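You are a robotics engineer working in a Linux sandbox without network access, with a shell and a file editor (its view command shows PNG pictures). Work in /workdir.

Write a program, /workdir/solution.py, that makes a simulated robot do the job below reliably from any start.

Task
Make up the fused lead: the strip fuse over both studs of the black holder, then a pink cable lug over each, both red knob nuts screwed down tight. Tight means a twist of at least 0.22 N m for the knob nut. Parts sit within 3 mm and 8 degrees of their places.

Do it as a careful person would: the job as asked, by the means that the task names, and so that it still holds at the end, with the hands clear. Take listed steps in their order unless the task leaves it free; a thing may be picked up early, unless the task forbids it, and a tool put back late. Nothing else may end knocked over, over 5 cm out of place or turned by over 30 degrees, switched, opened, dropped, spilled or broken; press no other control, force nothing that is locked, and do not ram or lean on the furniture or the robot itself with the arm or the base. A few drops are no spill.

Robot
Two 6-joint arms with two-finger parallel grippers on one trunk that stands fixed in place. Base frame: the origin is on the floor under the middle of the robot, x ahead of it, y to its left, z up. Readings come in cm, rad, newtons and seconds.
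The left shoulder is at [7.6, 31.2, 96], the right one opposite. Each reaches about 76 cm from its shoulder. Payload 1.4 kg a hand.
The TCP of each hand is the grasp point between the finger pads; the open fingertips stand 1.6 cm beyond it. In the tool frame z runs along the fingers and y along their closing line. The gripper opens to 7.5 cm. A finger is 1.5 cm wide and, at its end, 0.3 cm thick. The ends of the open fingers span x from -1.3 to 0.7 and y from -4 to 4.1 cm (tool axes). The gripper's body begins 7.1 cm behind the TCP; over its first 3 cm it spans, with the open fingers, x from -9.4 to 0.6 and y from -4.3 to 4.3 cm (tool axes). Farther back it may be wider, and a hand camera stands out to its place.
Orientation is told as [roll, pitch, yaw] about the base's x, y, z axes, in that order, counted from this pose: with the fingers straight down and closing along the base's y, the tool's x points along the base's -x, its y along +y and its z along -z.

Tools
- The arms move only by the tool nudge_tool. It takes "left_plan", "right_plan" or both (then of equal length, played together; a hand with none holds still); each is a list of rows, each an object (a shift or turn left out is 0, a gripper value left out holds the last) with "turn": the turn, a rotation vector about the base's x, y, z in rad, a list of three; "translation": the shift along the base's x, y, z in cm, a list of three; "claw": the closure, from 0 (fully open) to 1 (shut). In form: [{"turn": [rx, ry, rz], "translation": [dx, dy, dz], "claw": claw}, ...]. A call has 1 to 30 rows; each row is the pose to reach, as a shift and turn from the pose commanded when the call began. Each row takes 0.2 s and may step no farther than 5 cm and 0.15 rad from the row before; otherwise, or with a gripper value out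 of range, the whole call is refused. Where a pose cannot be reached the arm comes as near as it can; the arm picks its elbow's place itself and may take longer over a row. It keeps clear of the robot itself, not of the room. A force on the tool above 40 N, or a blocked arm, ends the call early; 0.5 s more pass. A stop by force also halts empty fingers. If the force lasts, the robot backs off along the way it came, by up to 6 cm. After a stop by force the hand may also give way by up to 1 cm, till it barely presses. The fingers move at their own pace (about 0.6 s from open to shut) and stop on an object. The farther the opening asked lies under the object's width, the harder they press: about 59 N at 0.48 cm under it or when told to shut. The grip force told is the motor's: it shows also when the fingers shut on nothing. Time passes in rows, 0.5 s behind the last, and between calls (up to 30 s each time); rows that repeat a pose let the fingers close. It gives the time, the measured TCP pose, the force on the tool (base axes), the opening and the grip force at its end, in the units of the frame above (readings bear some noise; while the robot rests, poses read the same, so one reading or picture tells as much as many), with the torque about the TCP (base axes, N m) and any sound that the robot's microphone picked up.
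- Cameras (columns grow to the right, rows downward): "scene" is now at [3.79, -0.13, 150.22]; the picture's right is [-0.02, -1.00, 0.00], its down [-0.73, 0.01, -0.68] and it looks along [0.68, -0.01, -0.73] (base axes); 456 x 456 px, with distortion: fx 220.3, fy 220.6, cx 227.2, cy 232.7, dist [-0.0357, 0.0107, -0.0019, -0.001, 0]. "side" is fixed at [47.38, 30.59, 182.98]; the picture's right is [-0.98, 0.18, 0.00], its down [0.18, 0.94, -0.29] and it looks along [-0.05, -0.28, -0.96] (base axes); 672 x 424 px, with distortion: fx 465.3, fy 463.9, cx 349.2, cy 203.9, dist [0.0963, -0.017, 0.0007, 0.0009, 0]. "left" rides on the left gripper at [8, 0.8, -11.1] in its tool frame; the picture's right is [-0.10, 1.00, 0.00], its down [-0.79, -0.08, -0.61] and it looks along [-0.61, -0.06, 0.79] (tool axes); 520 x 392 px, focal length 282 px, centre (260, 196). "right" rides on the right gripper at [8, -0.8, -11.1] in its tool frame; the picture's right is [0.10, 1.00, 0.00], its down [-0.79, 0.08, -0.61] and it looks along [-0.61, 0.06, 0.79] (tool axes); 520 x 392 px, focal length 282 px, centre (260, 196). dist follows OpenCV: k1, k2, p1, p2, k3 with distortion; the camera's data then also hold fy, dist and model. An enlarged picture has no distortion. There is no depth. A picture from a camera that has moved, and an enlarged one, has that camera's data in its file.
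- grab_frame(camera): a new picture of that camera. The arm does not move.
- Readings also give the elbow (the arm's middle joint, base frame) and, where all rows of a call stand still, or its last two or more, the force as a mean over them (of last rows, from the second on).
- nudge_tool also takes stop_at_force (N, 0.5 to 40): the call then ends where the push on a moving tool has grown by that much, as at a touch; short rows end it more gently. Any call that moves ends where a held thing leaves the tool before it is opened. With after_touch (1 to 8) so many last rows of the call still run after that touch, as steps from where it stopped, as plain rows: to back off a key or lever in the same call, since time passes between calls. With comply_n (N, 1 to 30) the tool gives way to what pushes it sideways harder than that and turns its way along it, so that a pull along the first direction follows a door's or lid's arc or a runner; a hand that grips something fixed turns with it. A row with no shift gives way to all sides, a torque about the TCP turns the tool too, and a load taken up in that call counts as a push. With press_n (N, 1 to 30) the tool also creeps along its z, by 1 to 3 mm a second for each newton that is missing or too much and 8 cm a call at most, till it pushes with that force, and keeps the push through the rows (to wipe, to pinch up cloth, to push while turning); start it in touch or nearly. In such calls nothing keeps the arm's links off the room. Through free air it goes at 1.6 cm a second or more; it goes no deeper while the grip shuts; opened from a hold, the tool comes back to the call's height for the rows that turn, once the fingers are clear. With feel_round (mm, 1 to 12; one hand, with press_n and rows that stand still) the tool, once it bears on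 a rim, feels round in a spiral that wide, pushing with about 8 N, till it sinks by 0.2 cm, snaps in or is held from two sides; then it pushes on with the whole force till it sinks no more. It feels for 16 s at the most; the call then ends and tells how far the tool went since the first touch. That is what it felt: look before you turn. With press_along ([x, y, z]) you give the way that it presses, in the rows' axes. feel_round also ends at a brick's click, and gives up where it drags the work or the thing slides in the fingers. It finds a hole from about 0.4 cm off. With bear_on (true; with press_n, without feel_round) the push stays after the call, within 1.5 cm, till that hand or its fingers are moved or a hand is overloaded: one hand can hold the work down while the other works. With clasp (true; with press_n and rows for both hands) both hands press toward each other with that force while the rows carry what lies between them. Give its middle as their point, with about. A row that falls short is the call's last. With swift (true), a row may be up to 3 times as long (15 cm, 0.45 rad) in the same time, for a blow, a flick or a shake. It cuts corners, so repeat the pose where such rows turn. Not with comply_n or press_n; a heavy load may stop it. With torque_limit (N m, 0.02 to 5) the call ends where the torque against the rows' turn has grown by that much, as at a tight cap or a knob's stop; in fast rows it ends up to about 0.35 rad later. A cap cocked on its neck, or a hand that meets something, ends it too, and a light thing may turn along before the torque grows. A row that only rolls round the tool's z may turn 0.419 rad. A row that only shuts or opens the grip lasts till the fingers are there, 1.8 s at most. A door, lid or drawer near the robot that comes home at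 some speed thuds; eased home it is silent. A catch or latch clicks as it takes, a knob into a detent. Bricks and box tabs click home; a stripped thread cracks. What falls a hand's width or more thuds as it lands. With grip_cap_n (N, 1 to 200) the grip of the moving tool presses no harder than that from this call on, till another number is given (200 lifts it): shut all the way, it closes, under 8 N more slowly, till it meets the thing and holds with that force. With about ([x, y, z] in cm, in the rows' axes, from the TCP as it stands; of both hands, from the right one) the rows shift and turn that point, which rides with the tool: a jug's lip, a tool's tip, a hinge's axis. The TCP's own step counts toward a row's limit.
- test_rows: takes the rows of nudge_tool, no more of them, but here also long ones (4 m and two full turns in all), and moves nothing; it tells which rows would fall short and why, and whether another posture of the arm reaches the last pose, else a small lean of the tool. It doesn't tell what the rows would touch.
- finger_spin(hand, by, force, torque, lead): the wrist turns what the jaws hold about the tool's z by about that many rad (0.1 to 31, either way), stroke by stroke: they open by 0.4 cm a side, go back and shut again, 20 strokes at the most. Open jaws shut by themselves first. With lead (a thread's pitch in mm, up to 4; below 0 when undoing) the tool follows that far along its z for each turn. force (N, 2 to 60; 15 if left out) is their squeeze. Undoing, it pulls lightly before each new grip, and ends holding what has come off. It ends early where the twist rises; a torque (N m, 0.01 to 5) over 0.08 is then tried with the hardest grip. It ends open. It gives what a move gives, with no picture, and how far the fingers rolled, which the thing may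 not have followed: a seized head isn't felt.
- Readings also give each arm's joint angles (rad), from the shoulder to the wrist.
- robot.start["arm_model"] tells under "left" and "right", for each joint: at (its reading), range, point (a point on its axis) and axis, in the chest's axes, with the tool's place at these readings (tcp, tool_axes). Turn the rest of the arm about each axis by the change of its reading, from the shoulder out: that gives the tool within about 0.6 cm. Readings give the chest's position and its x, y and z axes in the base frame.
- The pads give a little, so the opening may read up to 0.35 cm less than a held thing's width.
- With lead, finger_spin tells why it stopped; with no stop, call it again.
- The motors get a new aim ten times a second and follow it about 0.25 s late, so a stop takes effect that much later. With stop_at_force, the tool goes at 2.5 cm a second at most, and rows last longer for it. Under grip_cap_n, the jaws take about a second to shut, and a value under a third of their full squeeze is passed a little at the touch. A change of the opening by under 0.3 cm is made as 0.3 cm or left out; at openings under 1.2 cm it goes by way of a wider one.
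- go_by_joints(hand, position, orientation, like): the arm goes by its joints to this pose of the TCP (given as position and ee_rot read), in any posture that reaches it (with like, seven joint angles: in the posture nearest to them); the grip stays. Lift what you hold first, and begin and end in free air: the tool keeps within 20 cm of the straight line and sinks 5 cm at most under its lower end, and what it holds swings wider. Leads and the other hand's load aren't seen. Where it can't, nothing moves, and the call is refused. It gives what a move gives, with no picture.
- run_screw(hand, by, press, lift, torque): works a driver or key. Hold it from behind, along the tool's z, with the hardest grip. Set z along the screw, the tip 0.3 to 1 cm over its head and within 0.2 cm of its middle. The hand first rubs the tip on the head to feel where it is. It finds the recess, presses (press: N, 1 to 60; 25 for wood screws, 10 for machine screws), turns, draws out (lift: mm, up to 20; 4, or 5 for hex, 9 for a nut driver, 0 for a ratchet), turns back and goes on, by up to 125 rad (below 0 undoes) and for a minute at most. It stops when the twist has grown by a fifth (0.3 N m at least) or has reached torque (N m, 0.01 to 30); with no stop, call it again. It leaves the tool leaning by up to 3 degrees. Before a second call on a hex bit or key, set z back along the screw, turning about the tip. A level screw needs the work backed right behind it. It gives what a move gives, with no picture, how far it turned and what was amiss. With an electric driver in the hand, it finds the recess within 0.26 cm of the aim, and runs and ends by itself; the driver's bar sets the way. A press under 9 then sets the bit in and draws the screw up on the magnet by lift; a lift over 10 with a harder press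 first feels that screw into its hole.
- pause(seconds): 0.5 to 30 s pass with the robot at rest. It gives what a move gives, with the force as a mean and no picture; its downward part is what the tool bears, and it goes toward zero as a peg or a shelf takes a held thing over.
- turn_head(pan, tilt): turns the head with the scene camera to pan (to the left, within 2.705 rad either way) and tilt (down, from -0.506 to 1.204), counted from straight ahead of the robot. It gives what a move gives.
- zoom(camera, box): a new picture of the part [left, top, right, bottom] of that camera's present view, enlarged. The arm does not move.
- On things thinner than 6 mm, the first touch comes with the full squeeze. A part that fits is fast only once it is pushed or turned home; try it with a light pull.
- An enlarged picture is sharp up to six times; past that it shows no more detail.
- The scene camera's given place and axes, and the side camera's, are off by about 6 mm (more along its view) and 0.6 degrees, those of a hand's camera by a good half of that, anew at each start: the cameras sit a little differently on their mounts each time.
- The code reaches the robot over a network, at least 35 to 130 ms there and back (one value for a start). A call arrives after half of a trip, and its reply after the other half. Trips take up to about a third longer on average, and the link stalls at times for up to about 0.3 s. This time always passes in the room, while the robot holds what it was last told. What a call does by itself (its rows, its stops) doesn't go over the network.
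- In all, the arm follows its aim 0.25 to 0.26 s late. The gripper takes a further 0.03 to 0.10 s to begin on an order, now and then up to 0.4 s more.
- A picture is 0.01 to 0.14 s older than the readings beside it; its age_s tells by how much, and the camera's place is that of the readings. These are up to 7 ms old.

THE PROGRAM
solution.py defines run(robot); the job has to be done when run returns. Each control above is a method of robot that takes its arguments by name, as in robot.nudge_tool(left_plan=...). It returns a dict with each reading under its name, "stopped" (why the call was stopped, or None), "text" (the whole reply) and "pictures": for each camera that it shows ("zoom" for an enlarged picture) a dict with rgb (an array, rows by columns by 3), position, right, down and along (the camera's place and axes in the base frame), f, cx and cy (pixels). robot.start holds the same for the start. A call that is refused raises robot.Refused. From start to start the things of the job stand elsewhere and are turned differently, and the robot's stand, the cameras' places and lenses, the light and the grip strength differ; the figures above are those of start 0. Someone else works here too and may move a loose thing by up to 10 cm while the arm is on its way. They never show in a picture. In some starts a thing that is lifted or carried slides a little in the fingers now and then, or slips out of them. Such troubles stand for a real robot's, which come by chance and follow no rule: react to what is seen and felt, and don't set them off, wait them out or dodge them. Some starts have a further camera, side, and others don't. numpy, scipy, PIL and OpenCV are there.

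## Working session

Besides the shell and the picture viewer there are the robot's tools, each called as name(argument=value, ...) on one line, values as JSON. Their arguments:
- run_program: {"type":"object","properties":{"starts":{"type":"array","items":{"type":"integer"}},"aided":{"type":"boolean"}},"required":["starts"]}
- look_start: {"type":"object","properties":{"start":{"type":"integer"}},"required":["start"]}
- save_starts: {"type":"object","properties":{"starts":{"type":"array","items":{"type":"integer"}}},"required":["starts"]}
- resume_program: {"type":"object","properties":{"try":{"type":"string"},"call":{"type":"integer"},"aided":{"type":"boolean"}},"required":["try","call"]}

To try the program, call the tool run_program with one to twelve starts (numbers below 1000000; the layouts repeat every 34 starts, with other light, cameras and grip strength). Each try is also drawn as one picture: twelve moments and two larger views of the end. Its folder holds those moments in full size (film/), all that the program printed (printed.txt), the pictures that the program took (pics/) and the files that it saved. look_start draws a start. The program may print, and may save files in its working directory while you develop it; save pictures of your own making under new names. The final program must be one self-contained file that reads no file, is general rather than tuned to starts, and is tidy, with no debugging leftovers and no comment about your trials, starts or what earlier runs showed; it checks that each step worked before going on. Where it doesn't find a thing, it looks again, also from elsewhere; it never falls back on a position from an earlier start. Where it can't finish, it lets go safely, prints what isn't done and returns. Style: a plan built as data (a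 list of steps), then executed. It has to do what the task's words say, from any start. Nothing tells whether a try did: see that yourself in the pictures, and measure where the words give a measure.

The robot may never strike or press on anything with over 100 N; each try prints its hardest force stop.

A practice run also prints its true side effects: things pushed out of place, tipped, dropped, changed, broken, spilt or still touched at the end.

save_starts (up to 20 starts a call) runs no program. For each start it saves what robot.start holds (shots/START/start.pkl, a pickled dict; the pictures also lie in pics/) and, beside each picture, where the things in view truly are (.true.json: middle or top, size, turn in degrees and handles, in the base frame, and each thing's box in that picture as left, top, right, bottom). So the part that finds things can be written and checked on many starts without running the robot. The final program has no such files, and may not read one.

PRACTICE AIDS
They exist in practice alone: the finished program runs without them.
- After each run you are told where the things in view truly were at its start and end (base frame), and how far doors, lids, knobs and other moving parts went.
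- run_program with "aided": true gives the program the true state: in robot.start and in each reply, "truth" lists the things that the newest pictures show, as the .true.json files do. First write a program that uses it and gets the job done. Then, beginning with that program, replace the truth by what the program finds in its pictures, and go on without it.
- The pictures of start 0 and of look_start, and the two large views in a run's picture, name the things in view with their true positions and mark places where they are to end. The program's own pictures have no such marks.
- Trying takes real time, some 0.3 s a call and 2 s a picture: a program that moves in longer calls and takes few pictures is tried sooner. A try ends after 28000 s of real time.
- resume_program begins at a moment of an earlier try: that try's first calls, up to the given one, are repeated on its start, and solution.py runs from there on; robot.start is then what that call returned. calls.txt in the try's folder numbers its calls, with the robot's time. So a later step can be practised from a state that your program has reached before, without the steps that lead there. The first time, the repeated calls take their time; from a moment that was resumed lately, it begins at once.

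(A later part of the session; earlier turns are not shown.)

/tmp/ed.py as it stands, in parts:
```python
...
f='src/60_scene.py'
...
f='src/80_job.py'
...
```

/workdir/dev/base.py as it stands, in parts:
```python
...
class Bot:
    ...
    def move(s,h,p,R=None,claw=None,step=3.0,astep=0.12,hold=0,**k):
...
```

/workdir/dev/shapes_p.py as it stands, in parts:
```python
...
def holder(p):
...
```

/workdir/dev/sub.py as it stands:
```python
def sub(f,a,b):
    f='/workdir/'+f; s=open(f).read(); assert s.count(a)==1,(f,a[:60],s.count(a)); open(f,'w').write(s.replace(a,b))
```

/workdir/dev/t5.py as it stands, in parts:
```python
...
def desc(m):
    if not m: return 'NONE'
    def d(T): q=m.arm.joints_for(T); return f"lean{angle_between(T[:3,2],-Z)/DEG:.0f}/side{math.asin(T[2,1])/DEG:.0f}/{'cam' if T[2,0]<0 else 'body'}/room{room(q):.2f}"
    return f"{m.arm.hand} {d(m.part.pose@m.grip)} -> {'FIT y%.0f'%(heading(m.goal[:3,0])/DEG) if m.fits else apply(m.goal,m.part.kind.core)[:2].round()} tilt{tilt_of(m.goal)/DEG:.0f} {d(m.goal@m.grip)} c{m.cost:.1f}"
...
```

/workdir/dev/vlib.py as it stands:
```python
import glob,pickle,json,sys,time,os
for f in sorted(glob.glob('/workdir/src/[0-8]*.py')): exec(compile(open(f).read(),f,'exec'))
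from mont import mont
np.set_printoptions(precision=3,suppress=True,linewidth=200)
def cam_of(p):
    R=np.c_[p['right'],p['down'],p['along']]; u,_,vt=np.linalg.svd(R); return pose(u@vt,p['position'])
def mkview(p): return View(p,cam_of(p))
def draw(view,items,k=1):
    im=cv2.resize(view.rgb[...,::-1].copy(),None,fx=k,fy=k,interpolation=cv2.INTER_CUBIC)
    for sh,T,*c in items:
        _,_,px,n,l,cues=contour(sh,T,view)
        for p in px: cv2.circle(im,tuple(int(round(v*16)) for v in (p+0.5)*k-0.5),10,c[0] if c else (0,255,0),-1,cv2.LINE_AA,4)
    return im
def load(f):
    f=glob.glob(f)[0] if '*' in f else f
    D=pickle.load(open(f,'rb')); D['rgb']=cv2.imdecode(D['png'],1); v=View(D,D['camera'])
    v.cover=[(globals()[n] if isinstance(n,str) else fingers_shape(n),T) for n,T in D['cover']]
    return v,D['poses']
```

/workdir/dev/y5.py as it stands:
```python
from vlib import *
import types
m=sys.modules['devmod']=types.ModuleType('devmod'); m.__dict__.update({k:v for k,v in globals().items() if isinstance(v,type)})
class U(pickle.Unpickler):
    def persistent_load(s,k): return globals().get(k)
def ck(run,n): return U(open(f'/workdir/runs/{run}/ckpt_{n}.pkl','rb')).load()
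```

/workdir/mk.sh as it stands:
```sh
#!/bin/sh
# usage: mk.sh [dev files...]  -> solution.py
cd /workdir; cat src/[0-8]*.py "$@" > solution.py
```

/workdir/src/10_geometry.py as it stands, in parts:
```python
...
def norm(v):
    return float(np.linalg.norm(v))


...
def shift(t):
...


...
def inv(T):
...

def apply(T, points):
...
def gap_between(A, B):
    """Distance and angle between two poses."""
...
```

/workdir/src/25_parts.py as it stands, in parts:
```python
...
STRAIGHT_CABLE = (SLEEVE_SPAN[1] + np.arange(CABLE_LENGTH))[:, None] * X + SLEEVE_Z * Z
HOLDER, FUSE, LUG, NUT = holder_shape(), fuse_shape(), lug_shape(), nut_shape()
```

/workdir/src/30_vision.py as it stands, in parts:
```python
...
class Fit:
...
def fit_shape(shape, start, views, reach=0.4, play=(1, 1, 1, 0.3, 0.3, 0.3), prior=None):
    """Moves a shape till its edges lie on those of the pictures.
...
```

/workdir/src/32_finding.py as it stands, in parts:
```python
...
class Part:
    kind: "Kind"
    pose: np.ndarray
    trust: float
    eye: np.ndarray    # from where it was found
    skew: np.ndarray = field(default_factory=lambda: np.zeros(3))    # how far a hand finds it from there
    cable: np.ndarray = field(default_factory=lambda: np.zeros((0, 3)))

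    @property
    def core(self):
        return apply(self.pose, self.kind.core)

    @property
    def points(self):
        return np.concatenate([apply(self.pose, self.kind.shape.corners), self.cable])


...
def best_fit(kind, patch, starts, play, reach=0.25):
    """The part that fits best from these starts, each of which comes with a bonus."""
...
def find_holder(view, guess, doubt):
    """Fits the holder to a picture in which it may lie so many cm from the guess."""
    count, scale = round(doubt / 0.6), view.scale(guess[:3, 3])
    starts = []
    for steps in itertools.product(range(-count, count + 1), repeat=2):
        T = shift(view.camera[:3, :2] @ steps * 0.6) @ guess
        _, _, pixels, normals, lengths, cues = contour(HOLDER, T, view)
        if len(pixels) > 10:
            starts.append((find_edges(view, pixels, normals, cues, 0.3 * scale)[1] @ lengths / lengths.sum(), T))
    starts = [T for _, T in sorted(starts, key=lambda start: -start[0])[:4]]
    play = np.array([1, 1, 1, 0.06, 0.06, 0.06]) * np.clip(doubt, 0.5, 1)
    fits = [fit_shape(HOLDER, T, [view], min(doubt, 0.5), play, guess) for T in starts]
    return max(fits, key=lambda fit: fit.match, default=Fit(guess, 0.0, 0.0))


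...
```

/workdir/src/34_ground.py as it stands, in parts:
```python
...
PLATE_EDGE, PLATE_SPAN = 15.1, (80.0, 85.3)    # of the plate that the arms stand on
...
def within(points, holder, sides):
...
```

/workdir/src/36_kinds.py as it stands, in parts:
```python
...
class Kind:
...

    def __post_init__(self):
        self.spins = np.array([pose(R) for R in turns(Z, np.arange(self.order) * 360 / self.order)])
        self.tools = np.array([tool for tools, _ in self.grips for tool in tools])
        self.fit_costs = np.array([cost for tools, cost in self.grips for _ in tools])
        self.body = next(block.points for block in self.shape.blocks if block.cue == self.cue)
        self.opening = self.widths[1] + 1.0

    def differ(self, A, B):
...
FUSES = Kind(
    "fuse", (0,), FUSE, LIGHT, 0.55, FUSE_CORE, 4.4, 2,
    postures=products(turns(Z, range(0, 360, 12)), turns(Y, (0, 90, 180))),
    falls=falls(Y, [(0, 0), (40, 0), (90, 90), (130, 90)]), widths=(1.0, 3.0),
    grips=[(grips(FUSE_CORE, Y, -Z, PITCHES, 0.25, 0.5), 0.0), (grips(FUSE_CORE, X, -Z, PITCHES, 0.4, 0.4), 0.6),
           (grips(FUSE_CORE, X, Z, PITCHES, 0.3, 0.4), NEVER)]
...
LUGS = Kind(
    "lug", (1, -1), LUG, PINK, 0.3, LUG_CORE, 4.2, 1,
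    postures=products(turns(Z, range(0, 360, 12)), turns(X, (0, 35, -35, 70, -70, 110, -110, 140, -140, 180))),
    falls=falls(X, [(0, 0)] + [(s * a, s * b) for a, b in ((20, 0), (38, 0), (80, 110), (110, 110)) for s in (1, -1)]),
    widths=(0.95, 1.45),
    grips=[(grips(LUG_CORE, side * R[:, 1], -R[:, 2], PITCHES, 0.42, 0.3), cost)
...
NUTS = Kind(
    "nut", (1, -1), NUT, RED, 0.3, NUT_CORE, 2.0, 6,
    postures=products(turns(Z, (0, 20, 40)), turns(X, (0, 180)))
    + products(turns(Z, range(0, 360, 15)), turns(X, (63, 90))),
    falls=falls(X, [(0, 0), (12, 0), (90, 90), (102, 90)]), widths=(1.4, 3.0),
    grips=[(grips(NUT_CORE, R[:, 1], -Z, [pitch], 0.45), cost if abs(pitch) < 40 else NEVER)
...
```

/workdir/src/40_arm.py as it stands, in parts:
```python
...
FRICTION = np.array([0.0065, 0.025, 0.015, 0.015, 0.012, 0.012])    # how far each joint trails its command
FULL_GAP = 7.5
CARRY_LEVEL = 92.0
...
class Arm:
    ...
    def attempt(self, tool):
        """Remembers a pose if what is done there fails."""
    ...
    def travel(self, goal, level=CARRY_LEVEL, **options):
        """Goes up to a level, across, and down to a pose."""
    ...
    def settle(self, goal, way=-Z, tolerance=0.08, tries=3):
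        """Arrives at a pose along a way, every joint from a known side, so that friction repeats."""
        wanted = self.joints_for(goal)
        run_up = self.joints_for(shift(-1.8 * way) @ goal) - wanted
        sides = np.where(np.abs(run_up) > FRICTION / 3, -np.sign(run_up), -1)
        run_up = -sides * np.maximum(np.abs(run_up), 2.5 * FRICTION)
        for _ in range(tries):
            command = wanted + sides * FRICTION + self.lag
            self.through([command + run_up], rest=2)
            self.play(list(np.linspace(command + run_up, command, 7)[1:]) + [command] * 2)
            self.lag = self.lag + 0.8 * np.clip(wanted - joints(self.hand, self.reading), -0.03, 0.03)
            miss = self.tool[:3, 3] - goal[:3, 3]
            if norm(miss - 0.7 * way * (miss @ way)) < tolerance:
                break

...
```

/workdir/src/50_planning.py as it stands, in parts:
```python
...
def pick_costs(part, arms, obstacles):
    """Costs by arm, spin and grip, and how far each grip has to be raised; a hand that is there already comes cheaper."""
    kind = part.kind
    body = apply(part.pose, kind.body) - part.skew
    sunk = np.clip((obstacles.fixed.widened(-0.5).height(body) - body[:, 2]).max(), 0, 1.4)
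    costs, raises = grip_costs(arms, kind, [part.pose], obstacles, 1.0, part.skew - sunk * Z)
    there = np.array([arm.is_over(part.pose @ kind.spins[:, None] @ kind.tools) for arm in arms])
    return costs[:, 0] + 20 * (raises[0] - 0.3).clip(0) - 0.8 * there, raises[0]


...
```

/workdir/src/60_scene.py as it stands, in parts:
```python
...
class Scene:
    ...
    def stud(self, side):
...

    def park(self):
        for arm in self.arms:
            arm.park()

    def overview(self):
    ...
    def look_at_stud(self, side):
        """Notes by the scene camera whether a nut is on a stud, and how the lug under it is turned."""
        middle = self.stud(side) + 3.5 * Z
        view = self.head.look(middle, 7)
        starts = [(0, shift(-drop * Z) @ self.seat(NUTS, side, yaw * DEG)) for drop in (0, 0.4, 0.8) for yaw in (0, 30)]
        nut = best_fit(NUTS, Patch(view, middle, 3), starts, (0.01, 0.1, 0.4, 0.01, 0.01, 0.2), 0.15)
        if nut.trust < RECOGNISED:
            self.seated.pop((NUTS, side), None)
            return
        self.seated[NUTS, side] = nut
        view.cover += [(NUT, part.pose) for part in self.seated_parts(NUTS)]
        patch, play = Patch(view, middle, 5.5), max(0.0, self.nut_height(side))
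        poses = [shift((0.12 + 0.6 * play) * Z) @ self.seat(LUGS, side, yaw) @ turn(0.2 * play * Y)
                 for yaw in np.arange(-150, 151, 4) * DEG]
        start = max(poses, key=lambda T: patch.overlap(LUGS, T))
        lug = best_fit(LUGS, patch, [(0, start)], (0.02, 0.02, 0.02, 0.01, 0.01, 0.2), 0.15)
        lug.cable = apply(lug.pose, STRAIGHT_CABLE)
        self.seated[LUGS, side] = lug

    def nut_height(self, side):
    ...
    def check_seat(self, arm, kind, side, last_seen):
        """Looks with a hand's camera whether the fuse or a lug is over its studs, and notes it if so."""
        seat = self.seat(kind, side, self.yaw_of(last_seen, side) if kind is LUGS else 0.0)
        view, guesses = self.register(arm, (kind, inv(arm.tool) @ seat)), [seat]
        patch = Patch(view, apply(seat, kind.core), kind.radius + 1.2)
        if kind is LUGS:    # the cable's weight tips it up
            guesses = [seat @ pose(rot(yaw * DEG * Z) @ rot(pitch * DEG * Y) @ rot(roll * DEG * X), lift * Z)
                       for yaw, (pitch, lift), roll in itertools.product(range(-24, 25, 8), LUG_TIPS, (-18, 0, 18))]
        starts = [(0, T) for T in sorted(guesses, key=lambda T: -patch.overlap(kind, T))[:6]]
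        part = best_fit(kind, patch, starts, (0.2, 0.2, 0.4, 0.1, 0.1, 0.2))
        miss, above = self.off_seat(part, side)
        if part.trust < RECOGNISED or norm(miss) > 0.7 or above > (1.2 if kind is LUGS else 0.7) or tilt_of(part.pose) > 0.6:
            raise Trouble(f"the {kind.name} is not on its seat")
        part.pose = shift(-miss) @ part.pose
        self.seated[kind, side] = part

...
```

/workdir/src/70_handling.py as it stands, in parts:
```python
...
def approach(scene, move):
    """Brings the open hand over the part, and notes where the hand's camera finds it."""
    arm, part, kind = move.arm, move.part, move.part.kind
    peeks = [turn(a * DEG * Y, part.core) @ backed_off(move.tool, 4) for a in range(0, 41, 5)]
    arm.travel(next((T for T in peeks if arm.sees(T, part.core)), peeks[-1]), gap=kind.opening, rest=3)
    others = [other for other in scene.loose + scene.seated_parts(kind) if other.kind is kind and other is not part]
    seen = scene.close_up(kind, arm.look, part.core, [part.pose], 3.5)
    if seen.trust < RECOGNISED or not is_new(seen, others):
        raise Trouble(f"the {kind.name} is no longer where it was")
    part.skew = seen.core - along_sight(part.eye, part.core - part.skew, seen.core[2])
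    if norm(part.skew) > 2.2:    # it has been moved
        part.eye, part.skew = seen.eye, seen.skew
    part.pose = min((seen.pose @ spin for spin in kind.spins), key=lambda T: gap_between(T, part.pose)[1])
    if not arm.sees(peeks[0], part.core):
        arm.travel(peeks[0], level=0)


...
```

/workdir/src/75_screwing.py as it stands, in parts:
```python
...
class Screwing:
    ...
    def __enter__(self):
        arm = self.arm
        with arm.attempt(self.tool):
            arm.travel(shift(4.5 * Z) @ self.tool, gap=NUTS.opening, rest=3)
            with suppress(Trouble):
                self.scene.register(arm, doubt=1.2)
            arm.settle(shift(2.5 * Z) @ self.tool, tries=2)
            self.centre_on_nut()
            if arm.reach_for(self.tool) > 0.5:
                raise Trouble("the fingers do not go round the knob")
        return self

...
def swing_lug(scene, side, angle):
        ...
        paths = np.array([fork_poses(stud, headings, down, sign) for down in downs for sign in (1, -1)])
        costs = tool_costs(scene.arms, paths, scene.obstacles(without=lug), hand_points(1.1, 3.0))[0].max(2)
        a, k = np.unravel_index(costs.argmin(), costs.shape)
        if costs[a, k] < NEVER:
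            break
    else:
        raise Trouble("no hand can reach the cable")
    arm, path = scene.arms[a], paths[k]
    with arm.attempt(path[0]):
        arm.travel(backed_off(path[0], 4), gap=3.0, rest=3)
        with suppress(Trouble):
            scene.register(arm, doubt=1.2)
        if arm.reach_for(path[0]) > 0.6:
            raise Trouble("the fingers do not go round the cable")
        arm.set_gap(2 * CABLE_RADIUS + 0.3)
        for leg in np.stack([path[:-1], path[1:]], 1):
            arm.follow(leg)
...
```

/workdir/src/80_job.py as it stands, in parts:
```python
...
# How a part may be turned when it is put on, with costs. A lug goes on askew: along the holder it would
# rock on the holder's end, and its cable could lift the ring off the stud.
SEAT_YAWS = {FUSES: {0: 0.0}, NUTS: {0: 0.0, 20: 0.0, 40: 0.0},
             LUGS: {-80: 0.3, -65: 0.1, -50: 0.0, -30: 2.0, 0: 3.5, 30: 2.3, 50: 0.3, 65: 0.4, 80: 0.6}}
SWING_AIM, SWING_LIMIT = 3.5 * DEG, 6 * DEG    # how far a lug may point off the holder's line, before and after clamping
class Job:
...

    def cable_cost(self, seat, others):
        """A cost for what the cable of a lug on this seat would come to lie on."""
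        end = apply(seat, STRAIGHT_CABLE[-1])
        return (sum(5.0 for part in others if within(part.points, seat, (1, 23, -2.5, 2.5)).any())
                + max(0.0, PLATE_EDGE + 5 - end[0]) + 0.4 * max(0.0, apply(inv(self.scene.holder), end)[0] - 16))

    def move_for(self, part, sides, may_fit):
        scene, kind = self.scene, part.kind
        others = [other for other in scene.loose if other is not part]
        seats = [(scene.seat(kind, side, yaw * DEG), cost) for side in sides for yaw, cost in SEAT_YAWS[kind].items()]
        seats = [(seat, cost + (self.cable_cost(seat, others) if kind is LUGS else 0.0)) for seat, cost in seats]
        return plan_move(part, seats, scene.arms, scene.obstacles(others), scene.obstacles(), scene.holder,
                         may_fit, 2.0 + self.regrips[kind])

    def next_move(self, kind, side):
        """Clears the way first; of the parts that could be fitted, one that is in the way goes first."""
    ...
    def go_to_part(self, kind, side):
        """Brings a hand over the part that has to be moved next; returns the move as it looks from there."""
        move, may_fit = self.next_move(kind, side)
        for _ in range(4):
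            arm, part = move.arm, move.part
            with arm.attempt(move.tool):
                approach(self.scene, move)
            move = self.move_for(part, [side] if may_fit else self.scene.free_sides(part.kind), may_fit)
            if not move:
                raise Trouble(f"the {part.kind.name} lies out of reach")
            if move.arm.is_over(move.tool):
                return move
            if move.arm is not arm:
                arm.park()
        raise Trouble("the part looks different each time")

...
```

```bash
cd /workdir && python3 - <<'E'
import sys; sys.path.insert(0,'dev')
from sub import sub
sub('src/32_finding.py',"""    play = np.array([1, 1, 1, 0.06, 0.06, 0.06]) * np.clip(doubt, 0.5, 1)
    fits = [fit_shape(HOLDER, T, [view], min(doubt, 0.5), play, guess) for T in starts]
    return max(fits, key=lambda fit: fit.match, default=Fit(guess, 0.0, 0.0))
""","""    plays = np.repeat([(1, 0.06), (1, 0.005)], 3, 1) * np.clip(doubt, 0.5, 1)
    fits = [fit_shape(HOLDER, T, [view], min(doubt, 0.5), play, guess) for T in starts for play in plays]
    for fit in fits:    # in a view of a part of it, a turn can pass for a shift
        fit.match -= 0.4 * gap_between(fit.pose, guess)[1]
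    return max(fits, key=lambda fit: fit.match, default=Fit(guess, 0.0, 0.0))
""")
sub('src/40_arm.py',"""FULL_GAP = 7.5""","""ARRIVAL = np.array([-1, 1, 1, -1, 1, -1])    # the ways for joints that have none; those of base and lean cancel
FULL_GAP = 7.5""")
sub('src/40_arm.py',"-np.sign(run_up), -1)","-np.sign(run_up), ARRIVAL)")
sub('src/60_scene.py',"""    def park(self):
        for arm in self.arms:
            arm.park()
""","""    def park(self, but=None):
        for arm in self.arms:
            if arm is not but:
                arm.park()
""")
sub('src/75_screwing.py',"""        with arm.attempt(self.tool):
            arm.travel(shift(4.5 * Z) @ self.tool, gap=NUTS.opening, rest=3)""","""        self.scene.park(but=arm)
        with arm.attempt(self.tool):
            arm.travel(shift(4.5 * Z) @ self.tool, gap=NUTS.opening + 0.8, rest=3)""")
sub('src/75_screwing.py',"""    with arm.attempt(path[0]):""","""    scene.park(but=arm)
    with arm.attempt(path[0]):""")
sub('src/70_handling.py',"""    peeks = [""","""    scene.park(but=arm)
    peeks = [""")
sub('src/80_job.py',"""            arm, part = move.arm, move.part
            with arm.attempt(move.tool):""","""            part = move.part
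            with move.arm.attempt(move.tool):""")
sub('src/80_job.py',"""            if move.arm is not arm:
                arm.park()
""","")
sub('src/80_job.py',"""# rock on the holder's end, and its cable could lift the ring off the stud.
""","""# rock on the holder's end, and its cable could lift the ring off the stud. Turned to the left, it is
# kept by that end from being dragged round by its nut.
""")
sub('src/80_job.py',"{-80: 0.3, -65: 0.1, -50: 0.0, -30: 2.0, 0: 3.5, 30: 2.3, 50: 0.3, 65: 0.4, 80: 0.6}","{-80: 1.0, -65: 0.8, -50: 0.7, -30: 2.7, 0: 3.8, 30: 2.3, 50: 0.0, 65: 0.1, 80: 0.3}")
sub('src/80_job.py','''    def cable_cost(self, seat, others):
        """A cost for what the cable of a lug on this seat would come to lie on."""
        end = apply(seat, STRAIGHT_CABLE[-1])
        return (sum(5.0 for part in others if within(part.points, seat, (1, 23, -2.5, 2.5)).any())
                + max(0.0, PLATE_EDGE + 5 - end[0]) + 0.4 * max(0.0, apply(inv(self.scene.holder), end)[0] - 16))
''','''    def cable_cost(self, lug, seat, others):
        """A cost for what a lug's cable would lie on, and for a bent end that would catch behind the pallet."""
        cable = apply(seat @ inv(lug.pose), lug.cable + lug.skew)
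        back, along = (inv(self.scene.holder) @ seat)[:2, 0]
        lead = apply(inv(seat), cable[-1])[1] * np.sign(along) * (back > 0)
        under = [part for part in others if np.linalg.norm((part.points[:, None] - cable)[..., :2], axis=2).min() < 2.3]
        return (5.0 * len(under) + np.clip(lead - 3, 0, 6) + max(0.0, PLATE_EDGE + 5 - cable[:, 0].min())
                + 0.4 * max(0.0, apply(inv(self.scene.holder), cable)[:, 0].max() - 16))
''')
sub('src/80_job.py',"self.cable_cost(seat, others)","self.cable_cost(part, seat, others)")
E
cat src/10_geometry.py | sed -n 1,82p; cat dev/t5.py
```

```text
# ---------------------------------------------------------------- geometry

X, Y, Z = np.eye(3)
DEG = math.pi / 180


def unit(v):
    v = np.asarray(v, float)
    return v / np.maximum(np.linalg.norm(v, axis=-1, keepdims=True), 1e-12)


def norm(v):
    return float(np.linalg.norm(v))


def wrap(angle, period=2 * math.pi):
    return (angle + period / 2) % period - period / 2


def angle_between(a, b):
    return math.acos(max(-1.0, min(1.0, float(unit(a) @ unit(b)))))


def rot(vector):
    """Rotation matrix of a rotation vector."""
    return cv2.Rodrigues(np.asarray(vector, float))[0]


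def rotvec(R):
    return Rotation.from_matrix(R[:3, :3]).as_rotvec()


def pose(R=None, t=(0, 0, 0)):
    T = np.eye(4)
    if R is not None:
        T[:3, :3] = R
    T[:3, 3] = t
    return T


def shift(t):
    return pose(None, t)


def turn(vector, about=(0, 0, 0)):
    """The motion that turns by a rotation vector about a point."""
    R = rot(vector)
    return pose(R, np.asarray(about) - R @ about)


def inv(T):
    return pose(T[:3, :3].T, -T[:3, :3].T @ T[:3, 3])


def apply(T, points):
    return np.asarray(points, float) @ T[:3, :3].T + T[:3, 3]


def blend(A, B, share):
    """The pose so far along the straight way from A to B."""
    w = rotvec(B[:3, :3] @ A[:3, :3].T)
    return pose(rot(w * share) @ A[:3, :3], A[:3, 3] + (B[:3, 3] - A[:3, 3]) * share)


def gap_between(A, B):
    """Distance and angle between two poses."""
    return norm(A[:3, 3] - B[:3, 3]), norm(rotvec(A[:3, :3] @ B[:3, :3].T))


def along_sight(eye, point, level):
    """Where the line of sight to a point crosses a level."""
    return eye + (point - eye) * (level - eye[..., 2:]) / (point - eye)[..., 2:]


def heading(v):
    return math.atan2(v[1], v[0])


def tilt_of(T):
    return angle_between(T[:3, 2], Z)


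import sys; sys.path.insert(0,'/workdir/dev')
from vlib import *
names={'strip fuse':FUSES,'crimped ring lug':LUGS,'knob nut':NUTS}
class Rb: start=pickle.load(open('/workdir/shots/0/start.pkl','rb'))
def desc(m):
    if not m: return 'NONE'
    def d(T): q=m.arm.joints_for(T); return f"lean{angle_between(T[:3,2],-Z)/DEG:.0f}/side{math.asin(T[2,1])/DEG:.0f}/{'cam' if T[2,0]<0 else 'body'}/room{room(q):.2f}"
    return f"{m.arm.hand} {d(m.part.pose@m.grip)} -> {'FIT y%.0f'%(heading(m.goal[:3,0])/DEG) if m.fits else apply(m.goal,m.part.kind.core)[:2].round()} tilt{tilt_of(m.goal)/DEG:.0f} {d(m.goal@m.grip)} c{m.cost:.1f}"
def swing(a,b): return unit(np.cross(a, b)) * angle_between(a, b)
if __name__=='__main__':
  for d in sorted(glob.glob('/workdir/runs/020_start*'),key=lambda s:int(s.split('start')[1])):
    D=pickle.load(open(d+'/survey.pkl','rb')); s=d.split('start')[1]
    if len(sys.argv)>1 and s not in sys.argv[1:]: continue
    job=Job(Rb); sc=job.scene; halves=[mkview(p) for p in D['halves']]
    t,p=[z for z in D['zooms'] if z[0]['name']=='strip fuse holder'][0]
    H=fit_shape(HOLDER,holder_guesses(halves)[0],[mkview(p)],.6,(1,1,.01,.001,.001,.1)).pose; sc.holder=H; sc.ground=fixture(H)
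    for a in sc.arms: a.offset=np.r_[H[:2,3]-t['centre'][:2],0]
    dark=from_above(halves,DARK,80)
    for t,p in D['zooms']:
        if t['name'] in names:
            part=sc.close_up(names[t['name']],lambda *a:mkview(p),np.array(t['centre']))
            if part.trust<.6: part=Part(NUTS,pose(rot(-math.pi/2*Z)@rot(math.pi/2*X),np.array(t['centre'])+(1.2,0,0)+sc.arms[0].offset),1,np.array([4.,0,150]))
            if part.kind is LUGS: part.cable=trace_cable(part.pose,dark,sc.ground)
            sc.loose.append(part)
    print('==',s,H[:2,3].round())
    for args in [p.arguments for p in PLAN[1:6]]:
        for i in range(6):
            t0=time.time(); m,_=job.next_move(*args); p=m.part
            if not m.fits or m.cost>2 or p.kind is LUGS: print(' ',args[0].name,args[1],'|',p.kind.name,p.core[:2].round(),f"t{tilt_of(p.pose)/DEG:.0f}",desc(m),f"{time.time()-t0:.1f}s")
            p.pose=m.goal
            if tilt_of(m.goal)<.8: p.pose=shift(-(m.goal[2,3]-79.4)*Z*(not m.fits))@turn(swing(m.goal[:3,2],Z),m.goal[:3,3])@m.goal
            if p.kind is LUGS: p.cable=apply(p.pose,np.arange(5,22)[:,None]*X+.5*Z); p.cable[:,2]=np.maximum(79.9,p.cable[:,2]-np.arange(17)*.25)
            if m.fits: sc.loose=[q for q in sc.loose if q is not p]; sc.seated[args]=p; break
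    for side in (1,-1):
        s=Screwing(sc,side,Thread()); print('  screw',side,s.arm.hand,f"lean{angle_between(s.tool[:3,2],-Z)/DEG:.0f}")
```

```bash
cd /workdir && python3 - <<'E'
import sys; sys.path.insert(0,'dev')
from sub import sub
sub('src/80_job.py',"lug.cable + lug.skew)","lug.cable)")
sub('src/32_finding.py',"""    cable: np.ndarray = field(default_factory=lambda: np.zeros((0, 3)))
""","""
    def __post_init__(self):
        self.cable = apply(self.pose, STRAIGHT_CABLE if self.kind is LUGS else np.zeros((0, 3)))

    def place(self, T):
        self.pose, self.cable = T, apply(T @ inv(self.pose), self.cable)
""")
sub('src/60_scene.py',"""        lug = best_fit(LUGS, patch, [(0, start)], (0.02, 0.02, 0.02, 0.01, 0.01, 0.2), 0.15)
        lug.cable = apply(lug.pose, STRAIGHT_CABLE)
        self.seated[LUGS, side] = lug
""","""        self.seated[LUGS, side] = best_fit(LUGS, patch, [(0, start)], (0.02, 0.02, 0.02, 0.01, 0.01, 0.2), 0.15)
""")
sub('src/60_scene.py',"        part.pose = shift(-miss) @ part.pose\n","        part.place(shift(-miss) @ part.pose)\n")
sub('src/70_handling.py',"    part.pose = min((seen.pose @ spin for spin in kind.spins), key=lambda T: gap_between(T, part.pose)[1])","    part.place(min((seen.pose @ spin for spin in kind.spins), key=lambda T: gap_between(T, part.pose)[1]))")
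sub('src/50_planning.py',"obstacles, 1.0, part.skew - sunk * Z)","obstacles, 1.6, part.skew - sunk * Z)")
E
./mk.sh; python3 dev/names.py; cd dev; timeout 550 python3 t5.py 1 8 10 13 18 27 4 9 2>&1 | cut -c1-170
```

```text
unused globals: ['BUSH_CORE', 'run']
unused methods: []
long lines: 0 of 2059
```

```bash
cd /workdir; ls -d runs/020*; cat > dev/z7.py <<'E'
from y5 import *
from t5 import desc
for run in sys.argv[1:]:
    d='/workdir/runs/'+run
    ns=sorted(int(f.split('_')[-1][:-4]) for f in glob.glob(d+'/ckpt_*')); job=ck(run,ns[1]); sc=job.scene
    sc.loose=[p for p in sc.loose if p.kind is not FUSES]; print('==',run,sc.holder[:2,3].round())
    for side in (1,-1):
        try: m,_=job.next_move(LUGS,side)
        except Trouble as t: print(t); break
        p=m.part; print(' ',side,apply(inv(p.pose),p.cable[-1]).round(),desc(m)); p.place(m.goal); sc.loose=[q for q in sc.loose if q is not p]; sc.seated[LUGS,side]=p
E
cd dev; python3 z7.py 031_start137 033_start1{44,80,49,54,63,40,45,59} | cut -c1-170
```

```text
runs/020_start100
runs/020_start101
runs/020_start68
runs/020_start69
runs/020_start70
runs/020_start71
runs/020_start73
runs/020_start74
runs/020_start78
runs/020_start80
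runs/020_start82
runs/020_start84
== 031_start137 [43. -8.]
  1 [19.  1. -1.] left lean15/side-12/body/room0.53 -> FIT y40 tilt0 lean16/side-12/body/room0.50 c1.7
  -1 [17. -9. -0.] left lean9/side8/cam/room0.52 -> FIT y-140 tilt0 lean12/side12/body/room0.20 c1.7
== 033_start144 [43.  2.]
  1 [13. 11.  0.] right lean8/side-2/body/room0.33 -> FIT y155 tilt0 lean10/side-0/body/room0.32 c0.7
  -1 [20.  1.  1.] left lean22/side-1/cam/room1.13 -> [ 35. -14.] tilt0 lean20/side0/cam/room0.34 c3.0
== 033_start180 [39. -4.]
  1 [  6. -14.  -0.] right lean6/side-0/cam/room0.84 -> FIT y155 tilt0 lean0/side-0/body/room0.37 c0.4
  -1 [20.  1.  1.] right lean15/side-13/cam/room0.12 -> FIT y-40 tilt0 lean16/side-12/cam/room0.33 c1.6
== 033_start149 [47. -4.]
  1 [20.  1. -0.] left lean12/side-12/body/room0.90 -> FIT y40 tilt0 lean12/side-12/body/room0.53 c1.6
  -1 [20. -1.  1.] right lean39/side-1/cam/room0.35 -> [ 39. -20.] tilt0 lean40/side-0/cam/room0.44 c23.6
== 033_start154 [37.  2.]
  1 [ 8. 12.  0.] right lean4/side-1/cam/room0.68 -> FIT y140 tilt0 lean0/side-0/cam/room0.44 c0.3
  -1 [20.  1. -0.] left lean3/side1/cam/room0.78 -> [29.  2.] tilt0 lean0/side0/body/room0.23 c2.7
== 033_start163 [53. -8.]
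  1 [20. -2. -1.] right lean33/side-1/cam/room0.45 -> FIT y39 tilt0 lean30/side-0/cam/room0.45 c2.9
  -1 [  5. -11.   0.] left lean23/side23/cam/room0.65 -> FIT y-141 tilt0 lean24/side24/cam/room0.19 c3.5
== 033_start140 [48.  2.]
  1 [20.  2.  1.] left lean9/side-0/cam/room0.70 -> FIT y40 tilt0 lean10/side-0/cam/room0.34 c1.2
  -1 [20. -0.  0.] left lean14/side11/cam/room0.58 -> FIT y-140 tilt0 lean16/side12/cam/room0.41 c1.7
== 033_start145 [44. -8.]
  1 [20.  0.  1.] right lean11/side0/body/room0.22 -> FIT y139 tilt0 lean10/side0/body/room0.39 c0.5
  -1 [20. -0. -2.] right lean24/side-1/cam/room0.16 -> FIT y-41 tilt0 lean20/side-0/cam/room0.82 c1.1
== 033_start159 [37.  7.]
  1 [20. -0.  1.] left lean1/side-1/body/room0.46 -> FIT y40 tilt0 lean0/side-0/body/room0.55 c1.0
  -1 [20.  0. -1.] right lean2/side-1/cam/room0.17 -> FIT y-40 tilt0 lean0/side0/body/room0.44 c0.5
```

```bash
cd /workdir; ./mk.sh dev/log.py && cp -r src bak/src_036
```

```text
(no output)
```

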